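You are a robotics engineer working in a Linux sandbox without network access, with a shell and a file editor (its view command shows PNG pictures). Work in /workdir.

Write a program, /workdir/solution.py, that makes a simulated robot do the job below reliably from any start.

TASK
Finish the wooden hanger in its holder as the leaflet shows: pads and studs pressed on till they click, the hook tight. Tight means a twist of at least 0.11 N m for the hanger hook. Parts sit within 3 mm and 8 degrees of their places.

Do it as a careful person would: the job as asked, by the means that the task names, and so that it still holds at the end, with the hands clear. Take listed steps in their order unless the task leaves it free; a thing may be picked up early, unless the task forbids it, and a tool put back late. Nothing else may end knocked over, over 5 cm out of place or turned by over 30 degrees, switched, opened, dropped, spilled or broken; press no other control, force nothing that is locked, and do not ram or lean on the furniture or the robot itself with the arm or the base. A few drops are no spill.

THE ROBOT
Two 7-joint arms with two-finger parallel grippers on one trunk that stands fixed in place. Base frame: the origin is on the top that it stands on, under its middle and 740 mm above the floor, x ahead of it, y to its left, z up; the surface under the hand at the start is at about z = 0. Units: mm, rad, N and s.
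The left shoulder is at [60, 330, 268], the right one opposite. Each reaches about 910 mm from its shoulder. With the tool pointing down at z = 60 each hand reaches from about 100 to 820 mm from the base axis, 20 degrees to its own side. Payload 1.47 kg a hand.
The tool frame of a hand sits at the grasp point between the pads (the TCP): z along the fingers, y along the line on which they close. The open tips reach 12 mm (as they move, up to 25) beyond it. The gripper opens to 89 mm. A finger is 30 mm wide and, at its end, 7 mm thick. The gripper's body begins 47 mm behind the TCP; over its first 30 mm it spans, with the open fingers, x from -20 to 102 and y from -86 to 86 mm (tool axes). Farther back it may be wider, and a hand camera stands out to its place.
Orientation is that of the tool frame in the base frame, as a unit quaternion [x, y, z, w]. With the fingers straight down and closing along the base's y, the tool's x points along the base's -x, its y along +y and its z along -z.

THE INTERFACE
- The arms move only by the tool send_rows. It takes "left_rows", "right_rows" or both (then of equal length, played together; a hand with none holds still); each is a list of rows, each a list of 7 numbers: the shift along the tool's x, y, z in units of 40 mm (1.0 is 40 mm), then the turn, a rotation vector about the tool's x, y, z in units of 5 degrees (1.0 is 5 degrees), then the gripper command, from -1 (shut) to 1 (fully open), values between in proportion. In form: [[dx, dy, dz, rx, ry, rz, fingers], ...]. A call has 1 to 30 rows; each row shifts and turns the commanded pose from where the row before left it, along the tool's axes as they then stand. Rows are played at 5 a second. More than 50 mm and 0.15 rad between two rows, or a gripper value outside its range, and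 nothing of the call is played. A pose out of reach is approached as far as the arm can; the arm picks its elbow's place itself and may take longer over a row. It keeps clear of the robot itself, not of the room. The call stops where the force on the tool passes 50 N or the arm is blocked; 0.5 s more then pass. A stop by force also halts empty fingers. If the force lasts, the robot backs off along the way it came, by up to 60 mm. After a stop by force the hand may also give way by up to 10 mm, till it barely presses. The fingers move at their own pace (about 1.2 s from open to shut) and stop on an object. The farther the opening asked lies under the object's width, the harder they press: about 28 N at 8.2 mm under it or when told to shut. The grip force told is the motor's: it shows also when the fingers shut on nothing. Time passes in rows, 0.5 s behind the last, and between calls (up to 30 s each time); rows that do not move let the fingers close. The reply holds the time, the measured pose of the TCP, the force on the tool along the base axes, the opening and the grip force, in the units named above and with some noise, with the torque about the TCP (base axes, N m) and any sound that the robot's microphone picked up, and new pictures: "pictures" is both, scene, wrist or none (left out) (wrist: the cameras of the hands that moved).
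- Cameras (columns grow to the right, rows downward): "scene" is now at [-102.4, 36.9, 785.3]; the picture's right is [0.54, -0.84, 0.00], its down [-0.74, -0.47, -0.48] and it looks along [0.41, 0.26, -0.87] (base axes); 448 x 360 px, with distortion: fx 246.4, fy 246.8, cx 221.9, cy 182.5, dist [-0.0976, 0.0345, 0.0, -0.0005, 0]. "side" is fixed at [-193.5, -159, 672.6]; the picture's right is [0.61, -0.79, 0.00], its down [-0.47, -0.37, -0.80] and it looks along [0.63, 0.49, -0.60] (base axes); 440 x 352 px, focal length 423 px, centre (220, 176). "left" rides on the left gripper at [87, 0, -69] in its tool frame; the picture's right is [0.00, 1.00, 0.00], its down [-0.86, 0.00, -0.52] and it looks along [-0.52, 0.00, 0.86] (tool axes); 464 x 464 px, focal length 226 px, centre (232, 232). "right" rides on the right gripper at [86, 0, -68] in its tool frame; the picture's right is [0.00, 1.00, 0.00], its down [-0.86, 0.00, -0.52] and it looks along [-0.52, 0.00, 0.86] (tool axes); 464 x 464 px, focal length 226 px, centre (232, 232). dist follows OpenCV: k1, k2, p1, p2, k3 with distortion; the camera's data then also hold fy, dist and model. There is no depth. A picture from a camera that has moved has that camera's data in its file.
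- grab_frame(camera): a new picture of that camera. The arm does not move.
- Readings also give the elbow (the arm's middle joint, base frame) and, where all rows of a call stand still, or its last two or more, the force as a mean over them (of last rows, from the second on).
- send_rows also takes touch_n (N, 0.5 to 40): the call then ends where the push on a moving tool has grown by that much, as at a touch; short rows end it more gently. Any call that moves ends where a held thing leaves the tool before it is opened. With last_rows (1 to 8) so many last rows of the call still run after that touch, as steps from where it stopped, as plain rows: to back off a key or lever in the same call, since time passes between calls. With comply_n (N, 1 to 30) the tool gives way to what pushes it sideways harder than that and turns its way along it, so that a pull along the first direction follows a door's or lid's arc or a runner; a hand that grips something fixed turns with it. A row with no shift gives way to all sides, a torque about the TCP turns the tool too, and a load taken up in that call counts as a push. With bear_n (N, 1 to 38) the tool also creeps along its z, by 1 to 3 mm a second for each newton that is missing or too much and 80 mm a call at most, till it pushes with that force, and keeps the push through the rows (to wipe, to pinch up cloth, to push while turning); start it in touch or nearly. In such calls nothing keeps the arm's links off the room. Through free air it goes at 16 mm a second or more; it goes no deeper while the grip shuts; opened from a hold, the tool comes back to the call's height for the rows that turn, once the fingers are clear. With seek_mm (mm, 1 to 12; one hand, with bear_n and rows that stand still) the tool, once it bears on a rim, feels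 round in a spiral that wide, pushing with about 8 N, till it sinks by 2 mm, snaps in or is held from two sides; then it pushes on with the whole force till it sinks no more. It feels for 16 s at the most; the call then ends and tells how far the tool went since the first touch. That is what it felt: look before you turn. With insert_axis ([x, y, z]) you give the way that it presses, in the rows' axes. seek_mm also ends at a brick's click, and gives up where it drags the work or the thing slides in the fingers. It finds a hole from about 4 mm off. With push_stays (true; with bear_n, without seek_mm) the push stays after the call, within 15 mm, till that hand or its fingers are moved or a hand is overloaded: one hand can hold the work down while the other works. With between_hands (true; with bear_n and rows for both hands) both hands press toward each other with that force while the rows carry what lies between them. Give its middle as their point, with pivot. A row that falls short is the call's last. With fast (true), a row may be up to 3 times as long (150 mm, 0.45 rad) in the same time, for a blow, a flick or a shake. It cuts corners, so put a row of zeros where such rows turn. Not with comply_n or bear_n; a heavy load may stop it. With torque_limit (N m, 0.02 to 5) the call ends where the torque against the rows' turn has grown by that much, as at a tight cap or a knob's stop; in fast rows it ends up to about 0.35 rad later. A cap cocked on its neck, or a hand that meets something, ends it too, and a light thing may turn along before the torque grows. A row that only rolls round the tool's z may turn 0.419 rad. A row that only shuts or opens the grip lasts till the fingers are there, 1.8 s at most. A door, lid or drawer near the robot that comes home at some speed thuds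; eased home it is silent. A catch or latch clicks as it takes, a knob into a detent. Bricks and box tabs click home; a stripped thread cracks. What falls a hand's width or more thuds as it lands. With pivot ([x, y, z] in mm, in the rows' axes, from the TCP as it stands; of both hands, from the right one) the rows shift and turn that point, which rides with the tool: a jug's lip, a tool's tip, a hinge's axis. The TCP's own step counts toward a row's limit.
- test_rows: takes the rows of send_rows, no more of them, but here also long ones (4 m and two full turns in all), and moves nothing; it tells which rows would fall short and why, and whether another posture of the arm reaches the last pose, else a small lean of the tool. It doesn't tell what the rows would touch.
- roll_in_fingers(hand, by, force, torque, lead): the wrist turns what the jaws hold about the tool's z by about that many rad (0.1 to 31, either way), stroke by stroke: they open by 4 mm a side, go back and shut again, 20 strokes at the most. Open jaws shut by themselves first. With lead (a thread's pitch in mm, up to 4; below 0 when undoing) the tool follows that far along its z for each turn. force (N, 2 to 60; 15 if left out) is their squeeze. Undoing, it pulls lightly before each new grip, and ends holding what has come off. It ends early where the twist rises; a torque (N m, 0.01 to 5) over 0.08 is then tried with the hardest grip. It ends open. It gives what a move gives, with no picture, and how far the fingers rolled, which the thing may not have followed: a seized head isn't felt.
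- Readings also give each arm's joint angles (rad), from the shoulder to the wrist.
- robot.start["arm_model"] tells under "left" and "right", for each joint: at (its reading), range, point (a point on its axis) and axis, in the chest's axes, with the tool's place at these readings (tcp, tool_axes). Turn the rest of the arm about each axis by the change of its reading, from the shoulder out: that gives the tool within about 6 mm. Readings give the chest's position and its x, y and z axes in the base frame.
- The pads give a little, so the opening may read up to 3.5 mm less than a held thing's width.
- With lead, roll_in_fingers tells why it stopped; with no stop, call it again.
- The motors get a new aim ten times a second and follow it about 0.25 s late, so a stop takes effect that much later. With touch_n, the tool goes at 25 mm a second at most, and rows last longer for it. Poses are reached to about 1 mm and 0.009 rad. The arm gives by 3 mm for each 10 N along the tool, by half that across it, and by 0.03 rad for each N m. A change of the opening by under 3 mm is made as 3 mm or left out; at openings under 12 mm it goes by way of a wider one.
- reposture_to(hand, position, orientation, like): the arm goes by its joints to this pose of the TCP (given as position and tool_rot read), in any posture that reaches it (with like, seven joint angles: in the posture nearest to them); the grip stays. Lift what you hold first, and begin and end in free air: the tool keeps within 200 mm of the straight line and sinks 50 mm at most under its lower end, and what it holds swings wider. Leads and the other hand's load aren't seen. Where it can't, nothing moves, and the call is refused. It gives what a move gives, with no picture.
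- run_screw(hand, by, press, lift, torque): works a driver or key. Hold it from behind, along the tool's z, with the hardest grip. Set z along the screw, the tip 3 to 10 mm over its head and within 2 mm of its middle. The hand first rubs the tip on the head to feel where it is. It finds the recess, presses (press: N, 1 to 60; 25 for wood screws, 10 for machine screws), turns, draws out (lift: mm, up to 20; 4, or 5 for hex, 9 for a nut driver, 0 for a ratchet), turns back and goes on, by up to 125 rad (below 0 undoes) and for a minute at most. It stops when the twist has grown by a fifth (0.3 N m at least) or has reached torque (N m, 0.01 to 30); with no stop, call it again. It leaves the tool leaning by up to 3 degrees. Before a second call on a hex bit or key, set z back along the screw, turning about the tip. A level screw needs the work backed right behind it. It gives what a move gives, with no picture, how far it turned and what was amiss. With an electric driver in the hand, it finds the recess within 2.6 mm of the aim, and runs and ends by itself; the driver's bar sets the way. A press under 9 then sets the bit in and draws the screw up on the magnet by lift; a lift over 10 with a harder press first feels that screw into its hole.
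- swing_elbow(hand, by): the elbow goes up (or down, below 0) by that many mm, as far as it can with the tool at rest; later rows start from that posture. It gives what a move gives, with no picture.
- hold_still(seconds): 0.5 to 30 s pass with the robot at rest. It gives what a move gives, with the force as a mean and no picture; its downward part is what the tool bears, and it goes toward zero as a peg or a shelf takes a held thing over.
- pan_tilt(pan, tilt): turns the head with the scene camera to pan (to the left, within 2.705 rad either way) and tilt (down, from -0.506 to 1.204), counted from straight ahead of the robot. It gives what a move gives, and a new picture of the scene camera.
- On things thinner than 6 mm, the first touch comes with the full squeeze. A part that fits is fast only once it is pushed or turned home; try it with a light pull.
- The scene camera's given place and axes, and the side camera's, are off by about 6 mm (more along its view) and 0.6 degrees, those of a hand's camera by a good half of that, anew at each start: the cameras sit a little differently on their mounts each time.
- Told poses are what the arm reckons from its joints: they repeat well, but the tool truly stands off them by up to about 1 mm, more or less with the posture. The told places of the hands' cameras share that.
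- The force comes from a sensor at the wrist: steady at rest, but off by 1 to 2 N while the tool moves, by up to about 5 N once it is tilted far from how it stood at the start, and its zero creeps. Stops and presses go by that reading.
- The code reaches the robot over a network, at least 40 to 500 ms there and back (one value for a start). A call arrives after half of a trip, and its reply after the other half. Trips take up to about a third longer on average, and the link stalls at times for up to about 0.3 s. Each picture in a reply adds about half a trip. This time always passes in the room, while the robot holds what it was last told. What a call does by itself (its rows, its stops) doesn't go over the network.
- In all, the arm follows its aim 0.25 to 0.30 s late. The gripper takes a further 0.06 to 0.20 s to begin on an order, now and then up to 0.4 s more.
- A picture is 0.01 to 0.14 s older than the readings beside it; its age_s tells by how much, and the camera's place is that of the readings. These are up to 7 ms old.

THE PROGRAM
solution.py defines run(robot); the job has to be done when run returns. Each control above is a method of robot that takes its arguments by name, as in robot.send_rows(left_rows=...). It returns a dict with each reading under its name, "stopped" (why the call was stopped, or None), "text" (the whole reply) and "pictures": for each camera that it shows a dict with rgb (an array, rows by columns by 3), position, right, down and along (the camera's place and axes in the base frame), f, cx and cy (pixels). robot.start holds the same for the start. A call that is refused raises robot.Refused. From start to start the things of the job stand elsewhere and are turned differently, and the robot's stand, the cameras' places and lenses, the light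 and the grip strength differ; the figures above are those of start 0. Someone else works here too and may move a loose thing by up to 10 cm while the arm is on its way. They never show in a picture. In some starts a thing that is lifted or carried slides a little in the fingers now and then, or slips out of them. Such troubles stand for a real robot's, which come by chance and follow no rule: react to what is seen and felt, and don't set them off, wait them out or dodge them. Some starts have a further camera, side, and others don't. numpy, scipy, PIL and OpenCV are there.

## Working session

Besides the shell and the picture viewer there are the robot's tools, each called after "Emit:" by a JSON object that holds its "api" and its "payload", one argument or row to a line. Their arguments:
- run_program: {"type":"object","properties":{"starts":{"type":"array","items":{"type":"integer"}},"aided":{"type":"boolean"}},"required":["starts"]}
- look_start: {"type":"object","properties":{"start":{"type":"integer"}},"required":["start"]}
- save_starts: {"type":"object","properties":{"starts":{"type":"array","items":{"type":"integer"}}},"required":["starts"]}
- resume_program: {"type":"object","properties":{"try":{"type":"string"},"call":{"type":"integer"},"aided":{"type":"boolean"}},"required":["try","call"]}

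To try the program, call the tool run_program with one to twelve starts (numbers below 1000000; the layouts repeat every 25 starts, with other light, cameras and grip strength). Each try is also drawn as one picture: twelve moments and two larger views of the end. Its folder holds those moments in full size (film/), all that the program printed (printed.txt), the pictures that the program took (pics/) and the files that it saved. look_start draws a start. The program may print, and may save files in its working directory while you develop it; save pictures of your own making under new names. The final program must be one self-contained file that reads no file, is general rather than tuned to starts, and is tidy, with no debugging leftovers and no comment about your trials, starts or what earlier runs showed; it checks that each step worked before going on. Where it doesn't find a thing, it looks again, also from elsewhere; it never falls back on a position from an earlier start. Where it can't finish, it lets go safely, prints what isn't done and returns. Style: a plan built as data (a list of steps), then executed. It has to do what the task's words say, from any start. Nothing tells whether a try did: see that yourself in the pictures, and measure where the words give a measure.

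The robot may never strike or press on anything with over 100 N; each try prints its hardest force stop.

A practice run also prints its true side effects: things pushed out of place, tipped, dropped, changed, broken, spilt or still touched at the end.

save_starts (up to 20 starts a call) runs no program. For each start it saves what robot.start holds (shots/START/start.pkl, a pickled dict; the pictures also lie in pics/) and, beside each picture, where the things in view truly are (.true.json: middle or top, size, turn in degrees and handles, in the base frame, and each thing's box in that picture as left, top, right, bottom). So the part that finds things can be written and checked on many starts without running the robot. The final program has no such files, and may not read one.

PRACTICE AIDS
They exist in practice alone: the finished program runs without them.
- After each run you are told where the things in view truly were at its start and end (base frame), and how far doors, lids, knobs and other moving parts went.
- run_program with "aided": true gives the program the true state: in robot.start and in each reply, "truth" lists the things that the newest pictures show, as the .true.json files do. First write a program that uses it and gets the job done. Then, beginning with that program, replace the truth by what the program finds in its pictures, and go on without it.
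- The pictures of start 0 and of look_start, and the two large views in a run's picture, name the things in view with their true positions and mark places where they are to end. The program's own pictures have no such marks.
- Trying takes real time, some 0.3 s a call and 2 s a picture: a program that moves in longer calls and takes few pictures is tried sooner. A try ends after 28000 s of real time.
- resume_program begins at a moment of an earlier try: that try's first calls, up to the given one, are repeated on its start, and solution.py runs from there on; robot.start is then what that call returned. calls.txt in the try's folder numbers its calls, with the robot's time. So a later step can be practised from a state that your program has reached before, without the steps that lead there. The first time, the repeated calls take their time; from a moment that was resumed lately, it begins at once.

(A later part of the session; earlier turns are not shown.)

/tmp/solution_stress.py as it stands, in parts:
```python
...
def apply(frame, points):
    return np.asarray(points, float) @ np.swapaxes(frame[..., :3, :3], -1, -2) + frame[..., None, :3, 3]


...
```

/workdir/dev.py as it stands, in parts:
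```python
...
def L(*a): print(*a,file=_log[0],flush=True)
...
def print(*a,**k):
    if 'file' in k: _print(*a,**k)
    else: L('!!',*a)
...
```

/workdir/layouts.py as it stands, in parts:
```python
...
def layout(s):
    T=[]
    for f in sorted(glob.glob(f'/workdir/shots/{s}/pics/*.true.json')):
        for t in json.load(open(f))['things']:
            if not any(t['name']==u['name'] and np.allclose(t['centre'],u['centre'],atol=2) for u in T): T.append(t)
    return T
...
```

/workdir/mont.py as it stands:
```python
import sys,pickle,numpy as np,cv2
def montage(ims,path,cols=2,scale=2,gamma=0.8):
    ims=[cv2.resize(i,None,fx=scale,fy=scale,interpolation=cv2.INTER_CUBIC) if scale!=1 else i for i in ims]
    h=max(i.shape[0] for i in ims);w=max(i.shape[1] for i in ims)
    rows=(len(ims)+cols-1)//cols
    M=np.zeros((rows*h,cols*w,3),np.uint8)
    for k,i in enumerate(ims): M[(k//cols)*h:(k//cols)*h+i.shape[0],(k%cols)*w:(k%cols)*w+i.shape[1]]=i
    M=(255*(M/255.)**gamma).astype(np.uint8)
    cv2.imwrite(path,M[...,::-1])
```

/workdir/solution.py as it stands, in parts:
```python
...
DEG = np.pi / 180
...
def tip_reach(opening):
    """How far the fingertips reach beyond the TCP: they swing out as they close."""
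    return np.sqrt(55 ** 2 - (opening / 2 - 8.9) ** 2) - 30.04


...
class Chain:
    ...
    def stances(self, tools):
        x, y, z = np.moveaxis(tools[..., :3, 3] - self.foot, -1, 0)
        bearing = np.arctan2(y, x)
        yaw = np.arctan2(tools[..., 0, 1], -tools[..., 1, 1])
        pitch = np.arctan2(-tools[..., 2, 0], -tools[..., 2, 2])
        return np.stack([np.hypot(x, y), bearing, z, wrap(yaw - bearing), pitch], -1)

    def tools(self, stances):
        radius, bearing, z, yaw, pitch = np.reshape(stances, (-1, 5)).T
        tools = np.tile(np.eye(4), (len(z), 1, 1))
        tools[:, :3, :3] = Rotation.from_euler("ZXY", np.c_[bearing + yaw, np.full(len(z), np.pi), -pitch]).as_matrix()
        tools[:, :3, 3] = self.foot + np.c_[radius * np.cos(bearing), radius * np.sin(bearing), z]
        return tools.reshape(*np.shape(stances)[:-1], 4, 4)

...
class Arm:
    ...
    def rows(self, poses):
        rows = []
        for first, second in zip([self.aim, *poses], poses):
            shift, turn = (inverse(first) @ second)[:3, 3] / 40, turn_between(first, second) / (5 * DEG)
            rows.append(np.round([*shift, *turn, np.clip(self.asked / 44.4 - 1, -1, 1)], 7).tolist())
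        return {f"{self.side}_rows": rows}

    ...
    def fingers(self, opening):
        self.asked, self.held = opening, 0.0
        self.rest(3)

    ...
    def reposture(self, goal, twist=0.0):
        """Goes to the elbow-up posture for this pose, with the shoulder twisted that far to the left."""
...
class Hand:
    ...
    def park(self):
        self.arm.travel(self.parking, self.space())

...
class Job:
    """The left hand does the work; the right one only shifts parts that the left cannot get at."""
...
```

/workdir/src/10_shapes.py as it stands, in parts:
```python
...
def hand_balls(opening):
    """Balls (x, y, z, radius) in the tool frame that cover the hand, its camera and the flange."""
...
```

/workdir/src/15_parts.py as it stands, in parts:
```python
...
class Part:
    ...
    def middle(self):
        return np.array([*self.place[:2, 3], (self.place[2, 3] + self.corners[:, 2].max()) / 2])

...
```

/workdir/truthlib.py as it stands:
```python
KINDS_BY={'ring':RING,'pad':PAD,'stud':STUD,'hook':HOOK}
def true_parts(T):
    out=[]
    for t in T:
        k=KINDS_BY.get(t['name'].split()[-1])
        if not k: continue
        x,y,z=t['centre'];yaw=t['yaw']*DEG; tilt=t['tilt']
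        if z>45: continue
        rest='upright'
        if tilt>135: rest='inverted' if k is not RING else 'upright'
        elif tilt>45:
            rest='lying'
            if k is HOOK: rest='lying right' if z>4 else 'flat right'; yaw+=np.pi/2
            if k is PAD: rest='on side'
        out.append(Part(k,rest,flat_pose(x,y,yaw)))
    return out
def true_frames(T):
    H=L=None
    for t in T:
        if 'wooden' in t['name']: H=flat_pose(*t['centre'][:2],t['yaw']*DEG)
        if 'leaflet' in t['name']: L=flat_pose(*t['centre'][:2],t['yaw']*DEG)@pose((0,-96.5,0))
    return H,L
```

View /workdir/v/a.png

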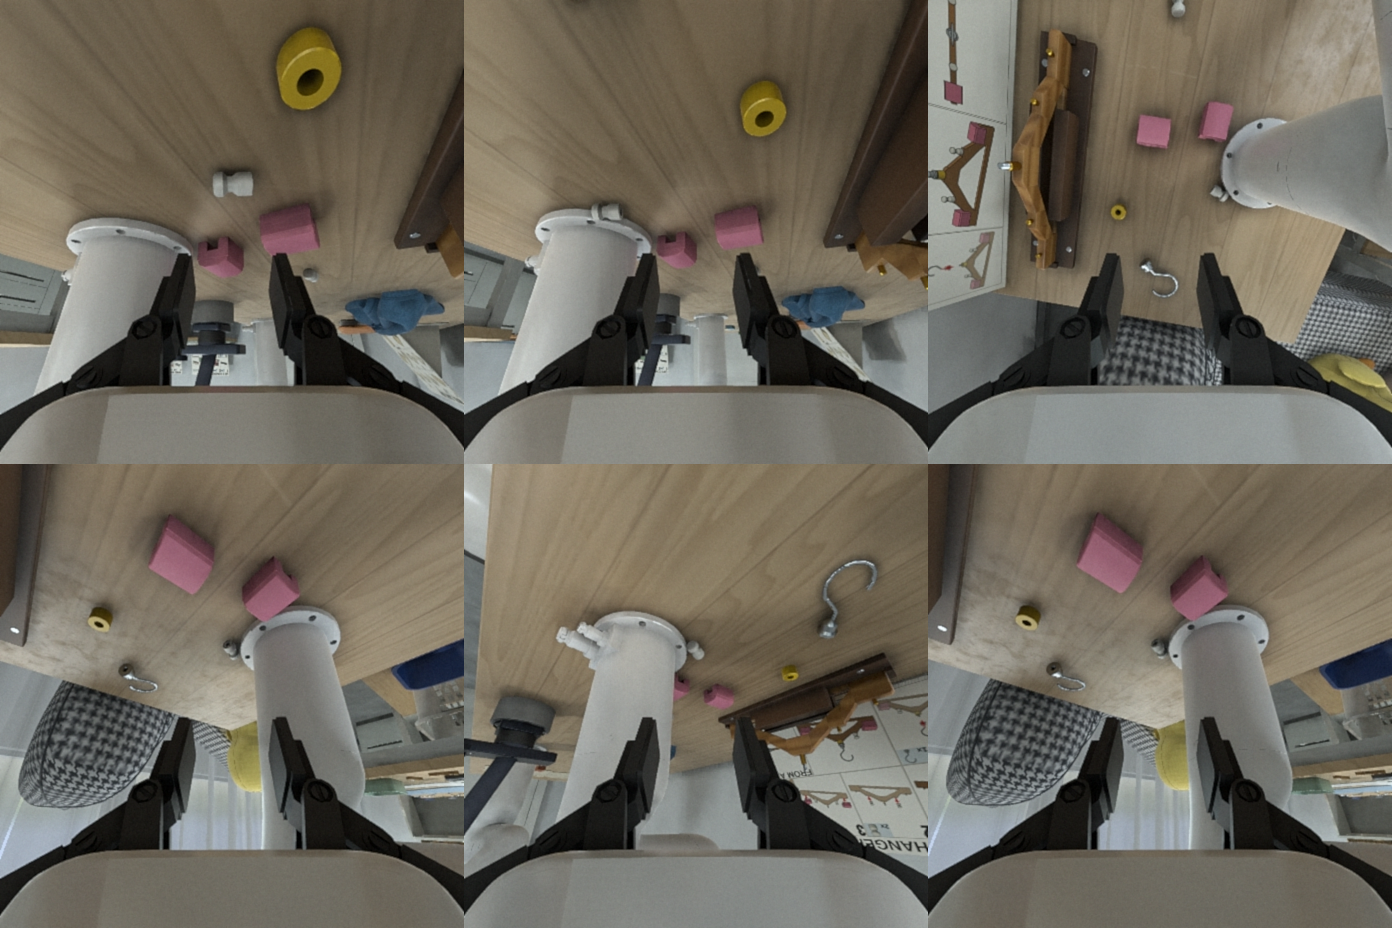

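```bash
cd /workdir && cat > e10.py <<'EOF'


import pickle,re
def run(robot):
    job=Job(robot); job.helper.park(); arm=job.worker.arm; c=arm.chain; out=[]
    for b in (-60,30):
      for op in (44,18):
        arm.fingers(op)
        for yaw,pitches in ((0,(23,38)),(30,(38,)),(165,(-38,-45,-58)),(135,(-45,-58)),(110,(-58,))):
            hi=c.tools(np.array([300,b*DEG,400,min(yaw*DEG,2.8),0])); arm.reposture(hi)
            for p in pitches:
                p*=DEG; z=1.5+15*abs(np.sin(p))+tip_reach(16)*np.cos(p)
                st=np.vstack([np.linspace(c.stances(hi),[150,b*DEG,z,yaw*DEG,p],8)[1:],[[r,b*DEG,z,yaw*DEG,p] for r in np.arange(130,62,-3)]])
                T=c.tools(st); t=robot.test_rows(**arm.rows(list(T)))['text']
                out.append((b,arm.opening,yaw,p,T,t))
    pickle.dump(out,open('near.pkl','wb'))
EOF
cat src/*.py e10.py > solution.py; python3 solution.py
```

```text
(no output)
```

Emit:
{"api": "run_program", "payload": {
  "starts": [9],
  "aided": true
}}

```text
start 9: the program ran to its end; ended at 60 s after 67 calls; force stops 0; side effects: none; picture: runs/037_start9/film.png
truly, at the start (base frame, mm): size ring middle [252.0, 451.0, 8.0], turned 138.0 degrees; shoulder pad middle [227.0, 328.0, 15.0], turned 7.0 degrees; strap stud middle [201.0, 398.0, 8.0], turned -20.0 degrees; shoulder pad middle [149.0, 295.0, 15.0], turned -86.0 degrees; strap stud middle [236.0, 177.0, 8.0], turned -74.0 degrees; hanger hook middle [163.0, 548.0, 7.0], turned -129.0 degrees; folded orange t-shirt middle [384.0, -463.0, 30.0], turned -85.0 degrees; folded white t-shirt middle [391.0, -469.0, 10.0], turned -88.0 degrees; small blue t-shirt middle [391.0, -120.0, 24.0], its own corners (two of the hem, then the upper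 outer ends) [[373.0, -99.0, 2.0], [328.0, -57.0, 3.0], [349.0, -47.0, 4.0], [450.0, -161.0, 1.0]], the middle of its top edge [391.0, 0.0, 2.0], 26% lying open
truly, at the end (base frame, mm): size ring middle [252.0, 451.0, 8.0], turned 138.0 degrees; shoulder pad middle [227.0, 328.0, 15.0], turned 7.0 degrees; strap stud middle [201.0, 398.0, 8.0], turned -20.0 degrees; shoulder pad middle [149.0, 295.0, 15.0], turned -86.0 degrees; strap stud middle [236.0, 177.0, 8.0], turned -74.0 degrees; hanger hook middle [163.0, 548.0, 7.0], turned -129.0 degrees; folded orange t-shirt middle [384.0, -463.0, 30.0], turned -85.0 degrees; folded white t-shirt middle [391.0, -469.0, 10.0], turned -88.0 degrees; small wooden hanger middle [350.0, 407.0, 75.0], turned -87.0 degrees; hanger leaflet middle [518.0, 424.0, 133.0], turned -88.0 degrees; cedar block middle [193.0, -689.0, 9.0], turned -95.0 degrees; small blue t-shirt middle [391.0, -120.0, 24.0], its own corners (two of the hem, then the upper outer ends) [[373.0, -99.0, 2.0], [328.0, -57.0, 3.0], [349.0, -47.0, 4.0], [450.0, -161.0, 1.0]], the middle of its top edge [391.0, 0.0, 2.0], 26% lying open
```

```bash
cd /workdir && cat lib.py | head -20; cat > t.py <<'EOF'
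from snaps import *
import re
O=pickle.load(open(sorted(glob.glob('runs/*/near.pkl'))[-1],'rb'))
print(O[0][5][:900])
foot=np.array([60,330.])
for b,op,yaw,p,T,t in O:
    m=re.findall(r'row (\d+): ([^;)]*)',t)
    if not m: print(b,op,yaw,round(p/DEG),'ok'); continue
    k=int(m[0][0])-2
    B=hand_balls(op); P=apply(T[k],B[:,:3]); d=np.linalg.norm(P[:,:2]-foot,axis=1)-B[:,3]; i=d.argmin()
    print(b,op,yaw,round(p/DEG),'row',k,'r',np.linalg.norm(T[k][:2,3]-foot).round(),'min',d[i].round(1),B[i].round(),P[i,2].round(),m[0][1][:70])
EOF
python3 t.py
```

```text
import glob,pickle,time,sys,os
os.environ['OMP_NUM_THREADS']='1';os.environ['OPENBLAS_NUM_THREADS']='1'
for _f in sorted(glob.glob('/workdir/src/*.py'))+['/workdir/truthlib.py']: exec(compile(open(_f).read(),_f,'exec'))
np.set_printoptions(suppress=True,linewidth=200,precision=2)
from mont import montage
left hand would fall short: row 22, 23, 24, 25, 26, 27, 28, 29, 30 (row 22: the arm would meet the robot's body; short by 3.0 mm and 0.0 rad; no clear posture reaches the last pose from here)
-60 44.1 0 23 row 20 r 91.0 min 66.3 [-41.   0. -95.  24.] 134.0 the arm would meet the robot's body
-60 44.1 0 38 row 20 r 91.0 min 67.5 [-14.  26.  21.   4.] 22.0 the arm would meet the robot's body
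-60 44.1 30 38 row 16 r 103.0 min 66.0 [-14. -26.  21.   4.] 22.0 the arm would meet the robot's body
-60 44.1 165 -38 row 17 r 100.0 min 54.6 [ 94.   0. -84.  24.] 154.0 the arm would meet the robot's body
-60 44.1 165 -45 row 21 r 88.0 min 56.0 [ 14. -26.  21.   4.] 25.0 the arm would meet the robot's body
-60 44.1 165 -58 row 20 r 91.0 min 58.3 [ 14. -26.  21.   4.] 28.0 the arm would meet the robot's body
-60 44.1 135 -45 row 16 r 103.0 min 63.2 [ 14. -26.  21.   4.] 25.0 the arm would meet the robot's body
-60 44.1 135 -58 row 15 r 106.0 min 65.8 [ 14. -26.  21.   4.] 28.0 the arm would meet the robot's body
-60 44.1 110 -58 row 5 r 171.0 min 130.7 [  0. -63. -57.  11.] 118.0 the arm would meet the robot's body
-60 18.0 0 23 row 20 r 91.0 min 66.2 [-14.  12.  23.   4.] 15.0 the arm would meet the robot's body
-60 18.0 0 38 row 20 r 91.0 min 62.9 [-14.  12.  23.   4.] 21.0 the arm would meet the robot's body
-60 18.0 30 38 row 19 r 94.0 min 61.9 [-14. -12.  23.   4.] 21.0 the arm would meet the robot's body
-60 18.0 165 -38 row 17 r 100.0 min 54.6 [ 94.   0. -84.  24.] 154.0 the arm would meet the robot's body
-60 18.0 165 -45 row 20 r 91.0 min 58.7 [ 14. -12.  23.   4.] 23.0 the arm would meet the robot's body
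-60 18.0 165 -58 row 19 r 94.0 min 60.9 [ 14. -12.  23.   4.] 27.0 the arm would meet the robot's body
-60 18.0 135 -45 row 18 r 97.0 min 66.3 [ 14. -12.  23.   4.] 23.0 the arm would meet the robot's body
-60 18.0 135 -58 row 18 r 97.0 min 65.9 [ 14. -12.  23.   4.] 27.0 the arm would meet the robot's body
-60 18.0 110 -58 row 5 r 171.0 min 133.3 [  0. -53. -49.  11.] 113.0 the arm would meet the robot's body
30 44.1 0 23 row 19 r 94.0 min 69.5 [-41.   0. -95.  24.] 134.0 the arm would meet the robot's body
30 44.1 0 38 row 18 r 97.0 min 73.3 [-14.  26.  21.   4.] 22.0 the arm would meet the robot's body
30 44.1 30 38 row 16 r 103.0 min 66.1 [-14. -26.  21.   4.] 22.0 the arm would meet the robot's body
30 44.1 165 -38 row 14 r 109.0 min 63.7 [ 94.   0. -84.  24.] 154.0 the arm would meet the robot's body
30 44.1 165 -45 row 16 r 103.0 min 70.6 [ 14. -26.  21.   4.] 25.0 the arm would meet the robot's body
30 44.1 165 -58 row 15 r 106.0 min 73.0 [ 14. -26.  21.   4.] 28.0 the arm would meet the robot's body
30 44.1 135 -45 row 13 r 112.0 min 72.4 [ 14. -26.  21.   4.] 25.0 the arm would meet the robot's body
30 44.1 135 -58 row 12 r 115.0 min 75.0 [ 14. -26.  21.   4.] 28.0 the arm would meet the robot's body
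30 44.1 110 -58 row 12 r 115.0 min 77.1 [  6. -30.   9.   6.] 28.0 the arm would meet the robot's body
30 18.0 0 23 row 18 r 97.0 min 72.3 [-14.  12.  23.   4.] 15.0 the arm would meet the robot's body
30 18.0 0 38 row 18 r 97.0 min 69.0 [-14.  12.  23.   4.] 21.0 the arm would meet the robot's body
30 18.0 30 38 row 17 r 100.0 min 68.1 [-14. -12.  23.   4.] 21.0 the arm would meet the robot's body
30 18.0 165 -38 row 14 r 109.0 min 63.7 [ 94.   0. -84.  24.] 154.0 the arm would meet the robot's body
30 18.0 165 -45 row 17 r 100.0 min 67.9 [ 14. -12.  23.   4.] 23.0 the arm would meet the robot's body
30 18.0 165 -58 row 16 r 103.0 min 70.1 [ 14. -12.  23.   4.] 27.0 the arm would meet the robot's body
30 18.0 135 -45 row 16 r 103.0 min 72.4 [ 14. -12.  23.   4.] 23.0 the arm would meet the robot's body
30 18.0 135 -58 row 16 r 103.0 min 72.0 [ 14. -12.  23.   4.] 27.0 the arm would meet the robot's body
30 18.0 110 -58 row 13 r 112.0 min 84.5 [  0. -53. -49.  11.] 54.0 the arm would meet the robot's body
```

```bash
cd /workdir && cat > e10.py <<'EOF'


import pickle,re
def run(robot):
    job=Job(robot); job.helper.park(); arm=job.worker.arm; c=arm.chain; out=[]
    arm.fingers(34)
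    for b in range(-105,121,15):
        for yaw,pitches in ((0,(23,38)),(-165,(-45,-58))):
            hi=c.tools(np.array([300,np.clip(b,-70,100)*DEG,400,max(yaw*DEG,-2.8),0])); arm.reposture(hi)
            for p in pitches:
                p*=DEG; z=1.5+15*abs(np.sin(p))+tip_reach(16)*np.cos(p)
                st=np.vstack([np.linspace(c.stances(hi),[150,b*DEG,z,yaw*DEG,p],7)[1:],[[r,b*DEG,z,yaw*DEG,p] for r in 116-1.5*np.arange(24)]])
                T=c.tools(st); t=robot.test_rows(**arm.rows(list(T)))['text']
                out.append((b,arm.opening,yaw,p,T,t))
                if b==30:
                    for k in (6,10,14,18,22): print(yaw,p,k,robot.test_rows(**arm.rows([T[k]]))['text'])
                    arm.asked=80; print('wide',robot.test_rows(**arm.rows(list(T)))['text'][:60],t[:60]); arm.asked=34
    pickle.dump(out,open('near.pkl','wb'))
EOF
cat src/*.py e10.py > solution.py; python3 solution.py
```

```text
(no output)
```

Emit:
{"api": "run_program", "payload": {
  "starts": [9],
  "aided": true
}}

```text
start 9: the program ran to its end; ended at 142 s after 128 calls; force stops 0; side effects: none; picture: runs/038_start9/film.png
truly, at the start (base frame, mm): size ring middle [252.0, 451.0, 8.0], turned 138.0 degrees; shoulder pad middle [227.0, 328.0, 15.0], turned 7.0 degrees; strap stud middle [201.0, 398.0, 8.0], turned -20.0 degrees; shoulder pad middle [149.0, 295.0, 15.0], turned -86.0 degrees; strap stud middle [236.0, 177.0, 8.0], turned -74.0 degrees; hanger hook middle [163.0, 548.0, 7.0], turned -129.0 degrees; folded orange t-shirt middle [384.0, -463.0, 30.0], turned -85.0 degrees; folded white t-shirt middle [391.0, -469.0, 10.0], turned -88.0 degrees; small blue t-shirt middle [391.0, -120.0, 24.0], its own corners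 (two of the hem, then the upper outer ends) [[373.0, -99.0, 2.0], [328.0, -57.0, 3.0], [349.0, -47.0, 4.0], [450.0, -161.0, 1.0]], the middle of its top edge [391.0, 0.0, 2.0], 26% lying open
truly, at the end (base frame, mm): size ring middle [252.0, 451.0, 8.0], turned 138.0 degrees; shoulder pad middle [227.0, 328.0, 15.0], turned 7.0 degrees; strap stud middle [201.0, 398.0, 8.0], turned -20.0 degrees; shoulder pad middle [149.0, 295.0, 15.0], turned -86.0 degrees; strap stud middle [236.0, 177.0, 8.0], turned -74.0 degrees; hanger hook middle [163.0, 548.0, 7.0], turned -129.0 degrees; folded orange t-shirt middle [384.0, -463.0, 30.0], turned -85.0 degrees; folded white t-shirt middle [391.0, -469.0, 10.0], turned -88.0 degrees; cedar block middle [193.0, -689.0, 9.0], turned -95.0 degrees; small blue t-shirt middle [391.0, -120.0, 24.0], its own corners (two of the hem, then the upper outer ends) [[373.0, -99.0, 2.0], [328.0, -57.0, 3.0], [349.0, -47.0, 4.0], [450.0, -161.0, 1.0]], the middle of its top edge [391.0, 0.0, 2.0], 26% lying open
 mm and 0.017 rad; no clear posture reaches the last pose from here)
wide left hand would fall short: row 22, 23, 24, 25, 26, 27, 28,  left hand would fall short: row 22, 23, 24, 25, 26, 27, 28, 
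0 0.6632251157578453 6 every row is in reach
0 0.6632251157578453 10 every row is in reach
0 0.6632251157578453 14 every row is in reach
0 0.6632251157578453 18 left hand would fall short: row 1 (row 1: the arm would meet the robot's body; short by 22.0 mm and 0.035 rad; another posture of the arm reaches the last pose)
0 0.6632251157578453 22 left hand would fall short: row 1 (row 1: the arm would meet the robot's body; short by 32.0 mm and 0.052 rad; no clear posture reaches the last pose from here)
wide left hand would fall short: row 21, 22, 23, 24, 25, 26, 27,  left hand would fall short: row 21, 22, 23, 24, 25, 26, 27, 
-165 -0.7853981633974483 6 every row is in reach
-165 -0.7853981633974483 10 every row is in reach
-165 -0.7853981633974483 14 left hand would fall short: row 1 (row 1: the arm would meet the robot's body; short by 16.0 mm and 0.035 rad; another posture of the arm reaches the last pose)
-165 -0.7853981633974483 18 left hand would fall short: row 1 (row 1: the arm would meet the robot's body; short by 28.0 mm and 0.052 rad; no clear posture reaches the last pose from here)
-165 -0.7853981633974483 22 left hand would fall short: row 1 (row 1: the arm would meet the robot's body; short by 40.0 mm and 0.07 rad; no clear posture reaches the last pose from here)
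wide left hand would fall short: row 20, 21, 22, 23, 24, 25, 26,  left hand would fall short: row 20, 21, 22, 23, 24, 25, 26, 
-165 -1.0122909661567112 6 every row is in reach
-165 -1.0122909661567112 10 every row is in reach
-165 -1.0122909661567112 14 left hand would fall short: row 1 (row 1: the arm would meet the robot's body; short by 17.0 mm and 0.035 rad; another posture of the arm reaches the last pose)
-165 -1.0122909661567112 18 left hand would fall short: row 1 (row 1: the arm would meet the robot's body; short by 31.0 mm and 0.07 rad; no clear posture reaches the last pose from here; it does with the tool turned by [0.192, -0.07, -0.157] rad about the base axes)
-165 -1.0122909661567112 22 left hand would fall short: row 1 (row 1: joint 7 at its end (1 is at the shoulder); short by 53.0 mm and 0.122 rad; no clear posture reaches the last pose from here)
wide left hand would fall short: row 18, 19, 20, 21, 22, 23, 24,  left hand would fall short: row 18, 19, 20, 21, 22, 23, 24,
```

```bash
cd /workdir && cat > t.py <<'EOF'
from snaps import *
import re
O=pickle.load(open(sorted(glob.glob('runs/*/near.pkl'))[-1],'rb'))
foot=np.array([60,330.]); L={}
for b,op,yaw,p,T,t in O:
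    m=re.findall(r'row (\d+): ([^;)]*)',t)
    k=int(m[0][0])-2 if m else 29
    B=hand_balls(op); P=apply(T[k],B[:,:3]); d=np.linalg.norm(P[:,:2]-foot,axis=1)-B[:,3]; i=d.argmin()
    L.setdefault(b,[]).append(f'y{yaw}p{p/DEG:.0f}: r{np.linalg.norm(T[k][:2,3]-foot):5.1f} min{d[i]:5.1f} z{P[i,2]:3.0f} {m[0][1][-4:] if m else "ok"}')
for b in L: print(f'{b:4d}',' | '.join(L[b]))
EOF
python3 t.py; cut -c1-230 runs/038*/printed.txt
```

```text
-105 y0p23: r 88.9 min 64.3 z134 body | y0p38: r174.9 min148.6 z 80 body | y-165p-45: r174.9 min128.5 z215 lder | y-165p-58: r174.9 min140.8 z 85 body
 -90 y0p23: r 82.9 min 58.3 z134 body | y0p38: r 84.4 min 59.0 z 21 body | y-165p-45: r 87.4 min 54.8 z 24 body | y-165p-58: r 90.4 min 57.0 z 27 body
 -75 y0p23: r 84.4 min 59.8 z134 body | y0p38: r 87.4 min 61.8 z 21 body | y-165p-45: r 91.9 min 59.2 z 24 body | y-165p-58: r 94.9 min 61.5 z 27 body
 -60 y0p23: r 89.0 min 64.3 z134 body | y0p38: r 90.5 min 64.7 z 21 body | y-165p-45: r 96.5 min 63.6 z 24 body | y-165p-58: r 99.5 min 65.9 z 27 body
 -45 y0p23: r 92.0 min 67.4 z134 body | y0p38: r 93.5 min 67.6 z 21 body | y-165p-45: r 99.5 min 66.6 z 24 body | y-165p-58: r102.5 min 68.9 z 27 body
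 -30 y0p23: r 95.0 min 70.4 z134 body | y0p38: r 96.5 min 70.6 z 21 body | y-165p-45: r101.0 min 68.1 z 24 body | y-165p-58: r104.0 min 70.4 z 27 body
 -15 y0p23: r 95.1 min 70.4 z134 body | y0p38: r 96.6 min 70.6 z 21 body | y-165p-45: r102.6 min 69.6 z 24 body | y-165p-58: r105.6 min 71.9 z 27 body
   0 y0p23: r 95.1 min 70.5 z134 body | y0p38: r 96.6 min 70.6 z 21 body | y-165p-45: r102.6 min 69.7 z 24 body | y-165p-58: r105.6 min 71.9 z 27 body
  15 y0p23: r 95.1 min 70.5 z134 body | y0p38: r 96.6 min 70.7 z 21 body | y-165p-45: r101.1 min 68.2 z 24 body | y-165p-58: r104.1 min 70.5 z 27 body
  30 y0p23: r 95.1 min 70.5 z134 body | y0p38: r 96.6 min 70.7 z 21 body | y-165p-45: r 98.1 min 65.3 z 24 body | y-165p-58: r101.1 min 67.5 z 27 body
  45 y0p23: r 92.1 min 67.5 z134 body | y0p38: r 93.6 min 67.8 z 21 body | y-165p-45: r 93.6 min 60.8 z 24 body | y-165p-58: r 96.6 min 63.1 z 27 body
  60 y0p23: r 89.1 min 64.5 z134 body | y0p38: r 90.6 min 64.9 z 21 body | y-165p-45: r 90.6 min 57.9 z 24 body | y-165p-58: r 93.6 min 60.2 z 27 body
  75 y0p23: r 86.1 min 61.5 z134 body | y0p38: r 86.1 min 60.6 z 21 body | y-165p-45: r 87.6 min 54.9 z 24 body | y-165p-58: r 87.6 min 54.3 z 27 body
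  90 y0p23: r 83.1 min 58.5 z134 body | y0p38: r 83.1 min 57.7 z 21 body | y-165p-45: r 84.6 min 52.0 z 24 body | y-165p-58: r 89.1 min 55.7 z 27 body
 105 y0p23: r 86.1 min 61.4 z134 body | y0p38: r 87.6 min 62.0 z 21 body | y-165p-45: r 92.1 min 59.3 z 24 body | y-165p-58: r 95.1 min 61.6 z 27 body
 120 y0p23: r 92.0 min 67.4 z134 body | y0p38: r 93.5 min 67.7 z 21 body | y-165p-45: r 99.5 min 66.6 z 24 body | y-165p-58: r102.5 min 68.9 z 27 body
0 0.4014257279586958 6 every row is in reach
0 0.4014257279586958 10 every row is in reach
0 0.4014257279586958 14 every row is in reach
0 0.4014257279586958 18 every row is in reach
0 0.4014257279586958 22 left hand would fall short: row 1 (row 1: the arm would meet the robot's body; short by 27.0 mm and 0.017 rad; no clear posture reaches the last pose from here)
wide left hand would fall short: row 22, 23, 24, 25, 26, 27, 28,  left hand would fall short: row 22, 23, 24, 25, 26, 27, 28, 
0 0.6632251157578453 6 every row is in reach
0 0.6632251157578453 10 every row is in reach
0 0.6632251157578453 14 every row is in reach
0 0.6632251157578453 18 left hand would fall short: row 1 (row 1: the arm would meet the robot's body; short by 22.0 mm and 0.035 rad; another posture of the arm reaches the last pose)
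0 0.6632251157578453 22 left hand would fall short: row 1 (row 1: the arm would meet the robot's body; short by 32.0 mm and 0.052 rad; no clear posture reaches the last pose from here)
wide left hand would fall short: row 21, 22, 23, 24, 25, 26, 27,  left hand would fall short: row 21, 22, 23, 24, 25, 26, 27, 
-165 -0.7853981633974483 6 every row is in reach
-165 -0.7853981633974483 10 every row is in reach
-165 -0.7853981633974483 14 left hand would fall short: row 1 (row 1: the arm would meet the robot's body; short by 16.0 mm and 0.035 rad; another posture of the arm reaches the last pose)
-165 -0.7853981633974483 18 left hand would fall short: row 1 (row 1: the arm would meet the robot's body; short by 28.0 mm and 0.052 rad; no clear posture reaches the last pose from here)
-165 -0.7853981633974483 22 left hand would fall short: row 1 (row 1: the arm would meet the robot's body; short by 40.0 mm and 0.07 rad; no clear posture reaches the last pose from here)
wide left hand would fall short: row 20, 21, 22, 23, 24, 25, 26,  left hand would fall short: row 20, 21, 22, 23, 24, 25, 26, 
-165 -1.0122909661567112 6 every row is in reach
-165 -1.0122909661567112 10 every row is in reach
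-165 -1.0122909661567112 14 left hand would fall short: row 1 (row 1: the arm would meet the robot's body; short by 17.0 mm and 0.035 rad; another posture of the arm reaches the last pose)
-165 -1.0122909661567112 18 left hand would fall short: row 1 (row 1: the arm would meet the robot's body; short by 31.0 mm and 0.07 rad; no clear posture reaches the last pose from here; it does with the tool turned by [0.192, -0
-165 -1.0122909661567112 22 left hand would fall short: row 1 (row 1: joint 7 at its end (1 is at the shoulder); short by 53.0 mm and 0.122 rad; no clear posture reaches the last pose from here)
wide left hand would fall short: row 18, 19, 20, 21, 22, 23, 24,  left hand would fall short: row 18, 19, 20, 21, 22, 23, 24, 
```

```bash
cd /workdir && cat > t.py <<'EOF'
from snaps import *
from layouts import layout
foot=np.array([60,330.])
for s in range(25):
    P=true_parts(layout(s))
    print(s,' '.join(f'{p.kind.name[-4:]}{np.linalg.norm(p.middle[:2]-foot):.0f}' for p in P if np.linalg.norm(p.middle[:2]-foot)<185),end=' | ')
EOF
python3 t.py; echo; for d in runs/02[3-9]* runs/03[0-2]*; do grep -m1 -n -E "^!!" $d/log.txt 2>/dev/null | grep -E "does not lie|closed to|is not where|met something" | sed "s|^|${d#runs/} |" | cut -c1-110; done; cat mc.py | head -40
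```

```text
0  | 1 pad134 | 2  | 3 pad160 | 4  | 5  | 6  | 7 pad172 | 8 stud184 | 9 pad167 stud157 pad96 | 10 pad150 stud160 pad113 | 11  | 12 stud151 hook154 | 13 stud130 | 14  | 15 ring173 stud145 | 16 pad169 | 17 pad180 stud148 | 18 pad180 stud146 | 19 pad171 pad136 | 20 stud159 pad100 | 21 pad168 | 22 pad148 | 23 ring137 pad143 | 24 pad124 | 
023_start10 9:!! press on the left stud: the stud does not lie as it seemed to
030_start10 22:!! press on the right stud: the stud does not lie as it seemed to
031_start25 6:!! press on the left stud: the fingers closed to 0.0 mm on the stud
031_start26 19:!! press on the right stud: the fingers closed to 0.0 mm on the stud
032_start38 5:!! press on the left stud: the stud does not lie as it seemed to
032_start43 38:!! press on the right pad: the pad does not lie as it seemed to
from plantest import *
import copy
rng=np.random.default_rng(int(sys.argv[1])); n=0; bad=[]; t0=time.time(); N={}
while time.time()-t0<float(sys.argv[2]):
    s=int(rng.integers(25)); C,w=make(s); k=int(rng.integers(6)); c=C[0]
    for step in PLAN[:k]:
        p=[p for p in w.parts if p.kind is step.kind and not p.fitted][0]; p.fitted=True; p.rest='upright'; p.place=w.hanger@step.home
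    step=PLAN[k]; p=[p for p in w.parts if p.kind is step.kind and not p.fitted][0]; p0=p.place
    for rep in range(6):
        while 1:
            p.place=flat_pose(*(p0[:3,3]+rng.uniform(20,100)*heading(rng.uniform(0,7)))[:2],rng.uniform(0,7))
            if min(o.distance(p.corners).min() for o in w.obstacles([p])+w.robot_berth)>2 and on_grid(w.table,p.corners).all(): break
        pl,hp=Planner(c,c,w),Planner(C[1],c,w); tool=c.tools(np.array([300,0,300,0,0])); ht=C[1].tools(np.array([300,-.35,330,1.9,0]))
        m=pl.next_move(p,tool,w.hanger@step.home) or pl.clearing_move(p,tool) or hp.next_move(p,ht); N[p.kind.name]=N.get(p.kind.name,0)+1
        if not m:
            print(s,k,p.kind.name,p.rest,fp(p.place).round(),'hanger',fp(inverse(w.hanger)@p.place).round(),'r',round(np.linalg.norm(p.middle-c.foot)),flush=True); bad.append((s,k,p.place))
print(N); pickle.dump(bad,open(f'/tmp/bad{sys.argv[1]}.pkl','wb'))
```

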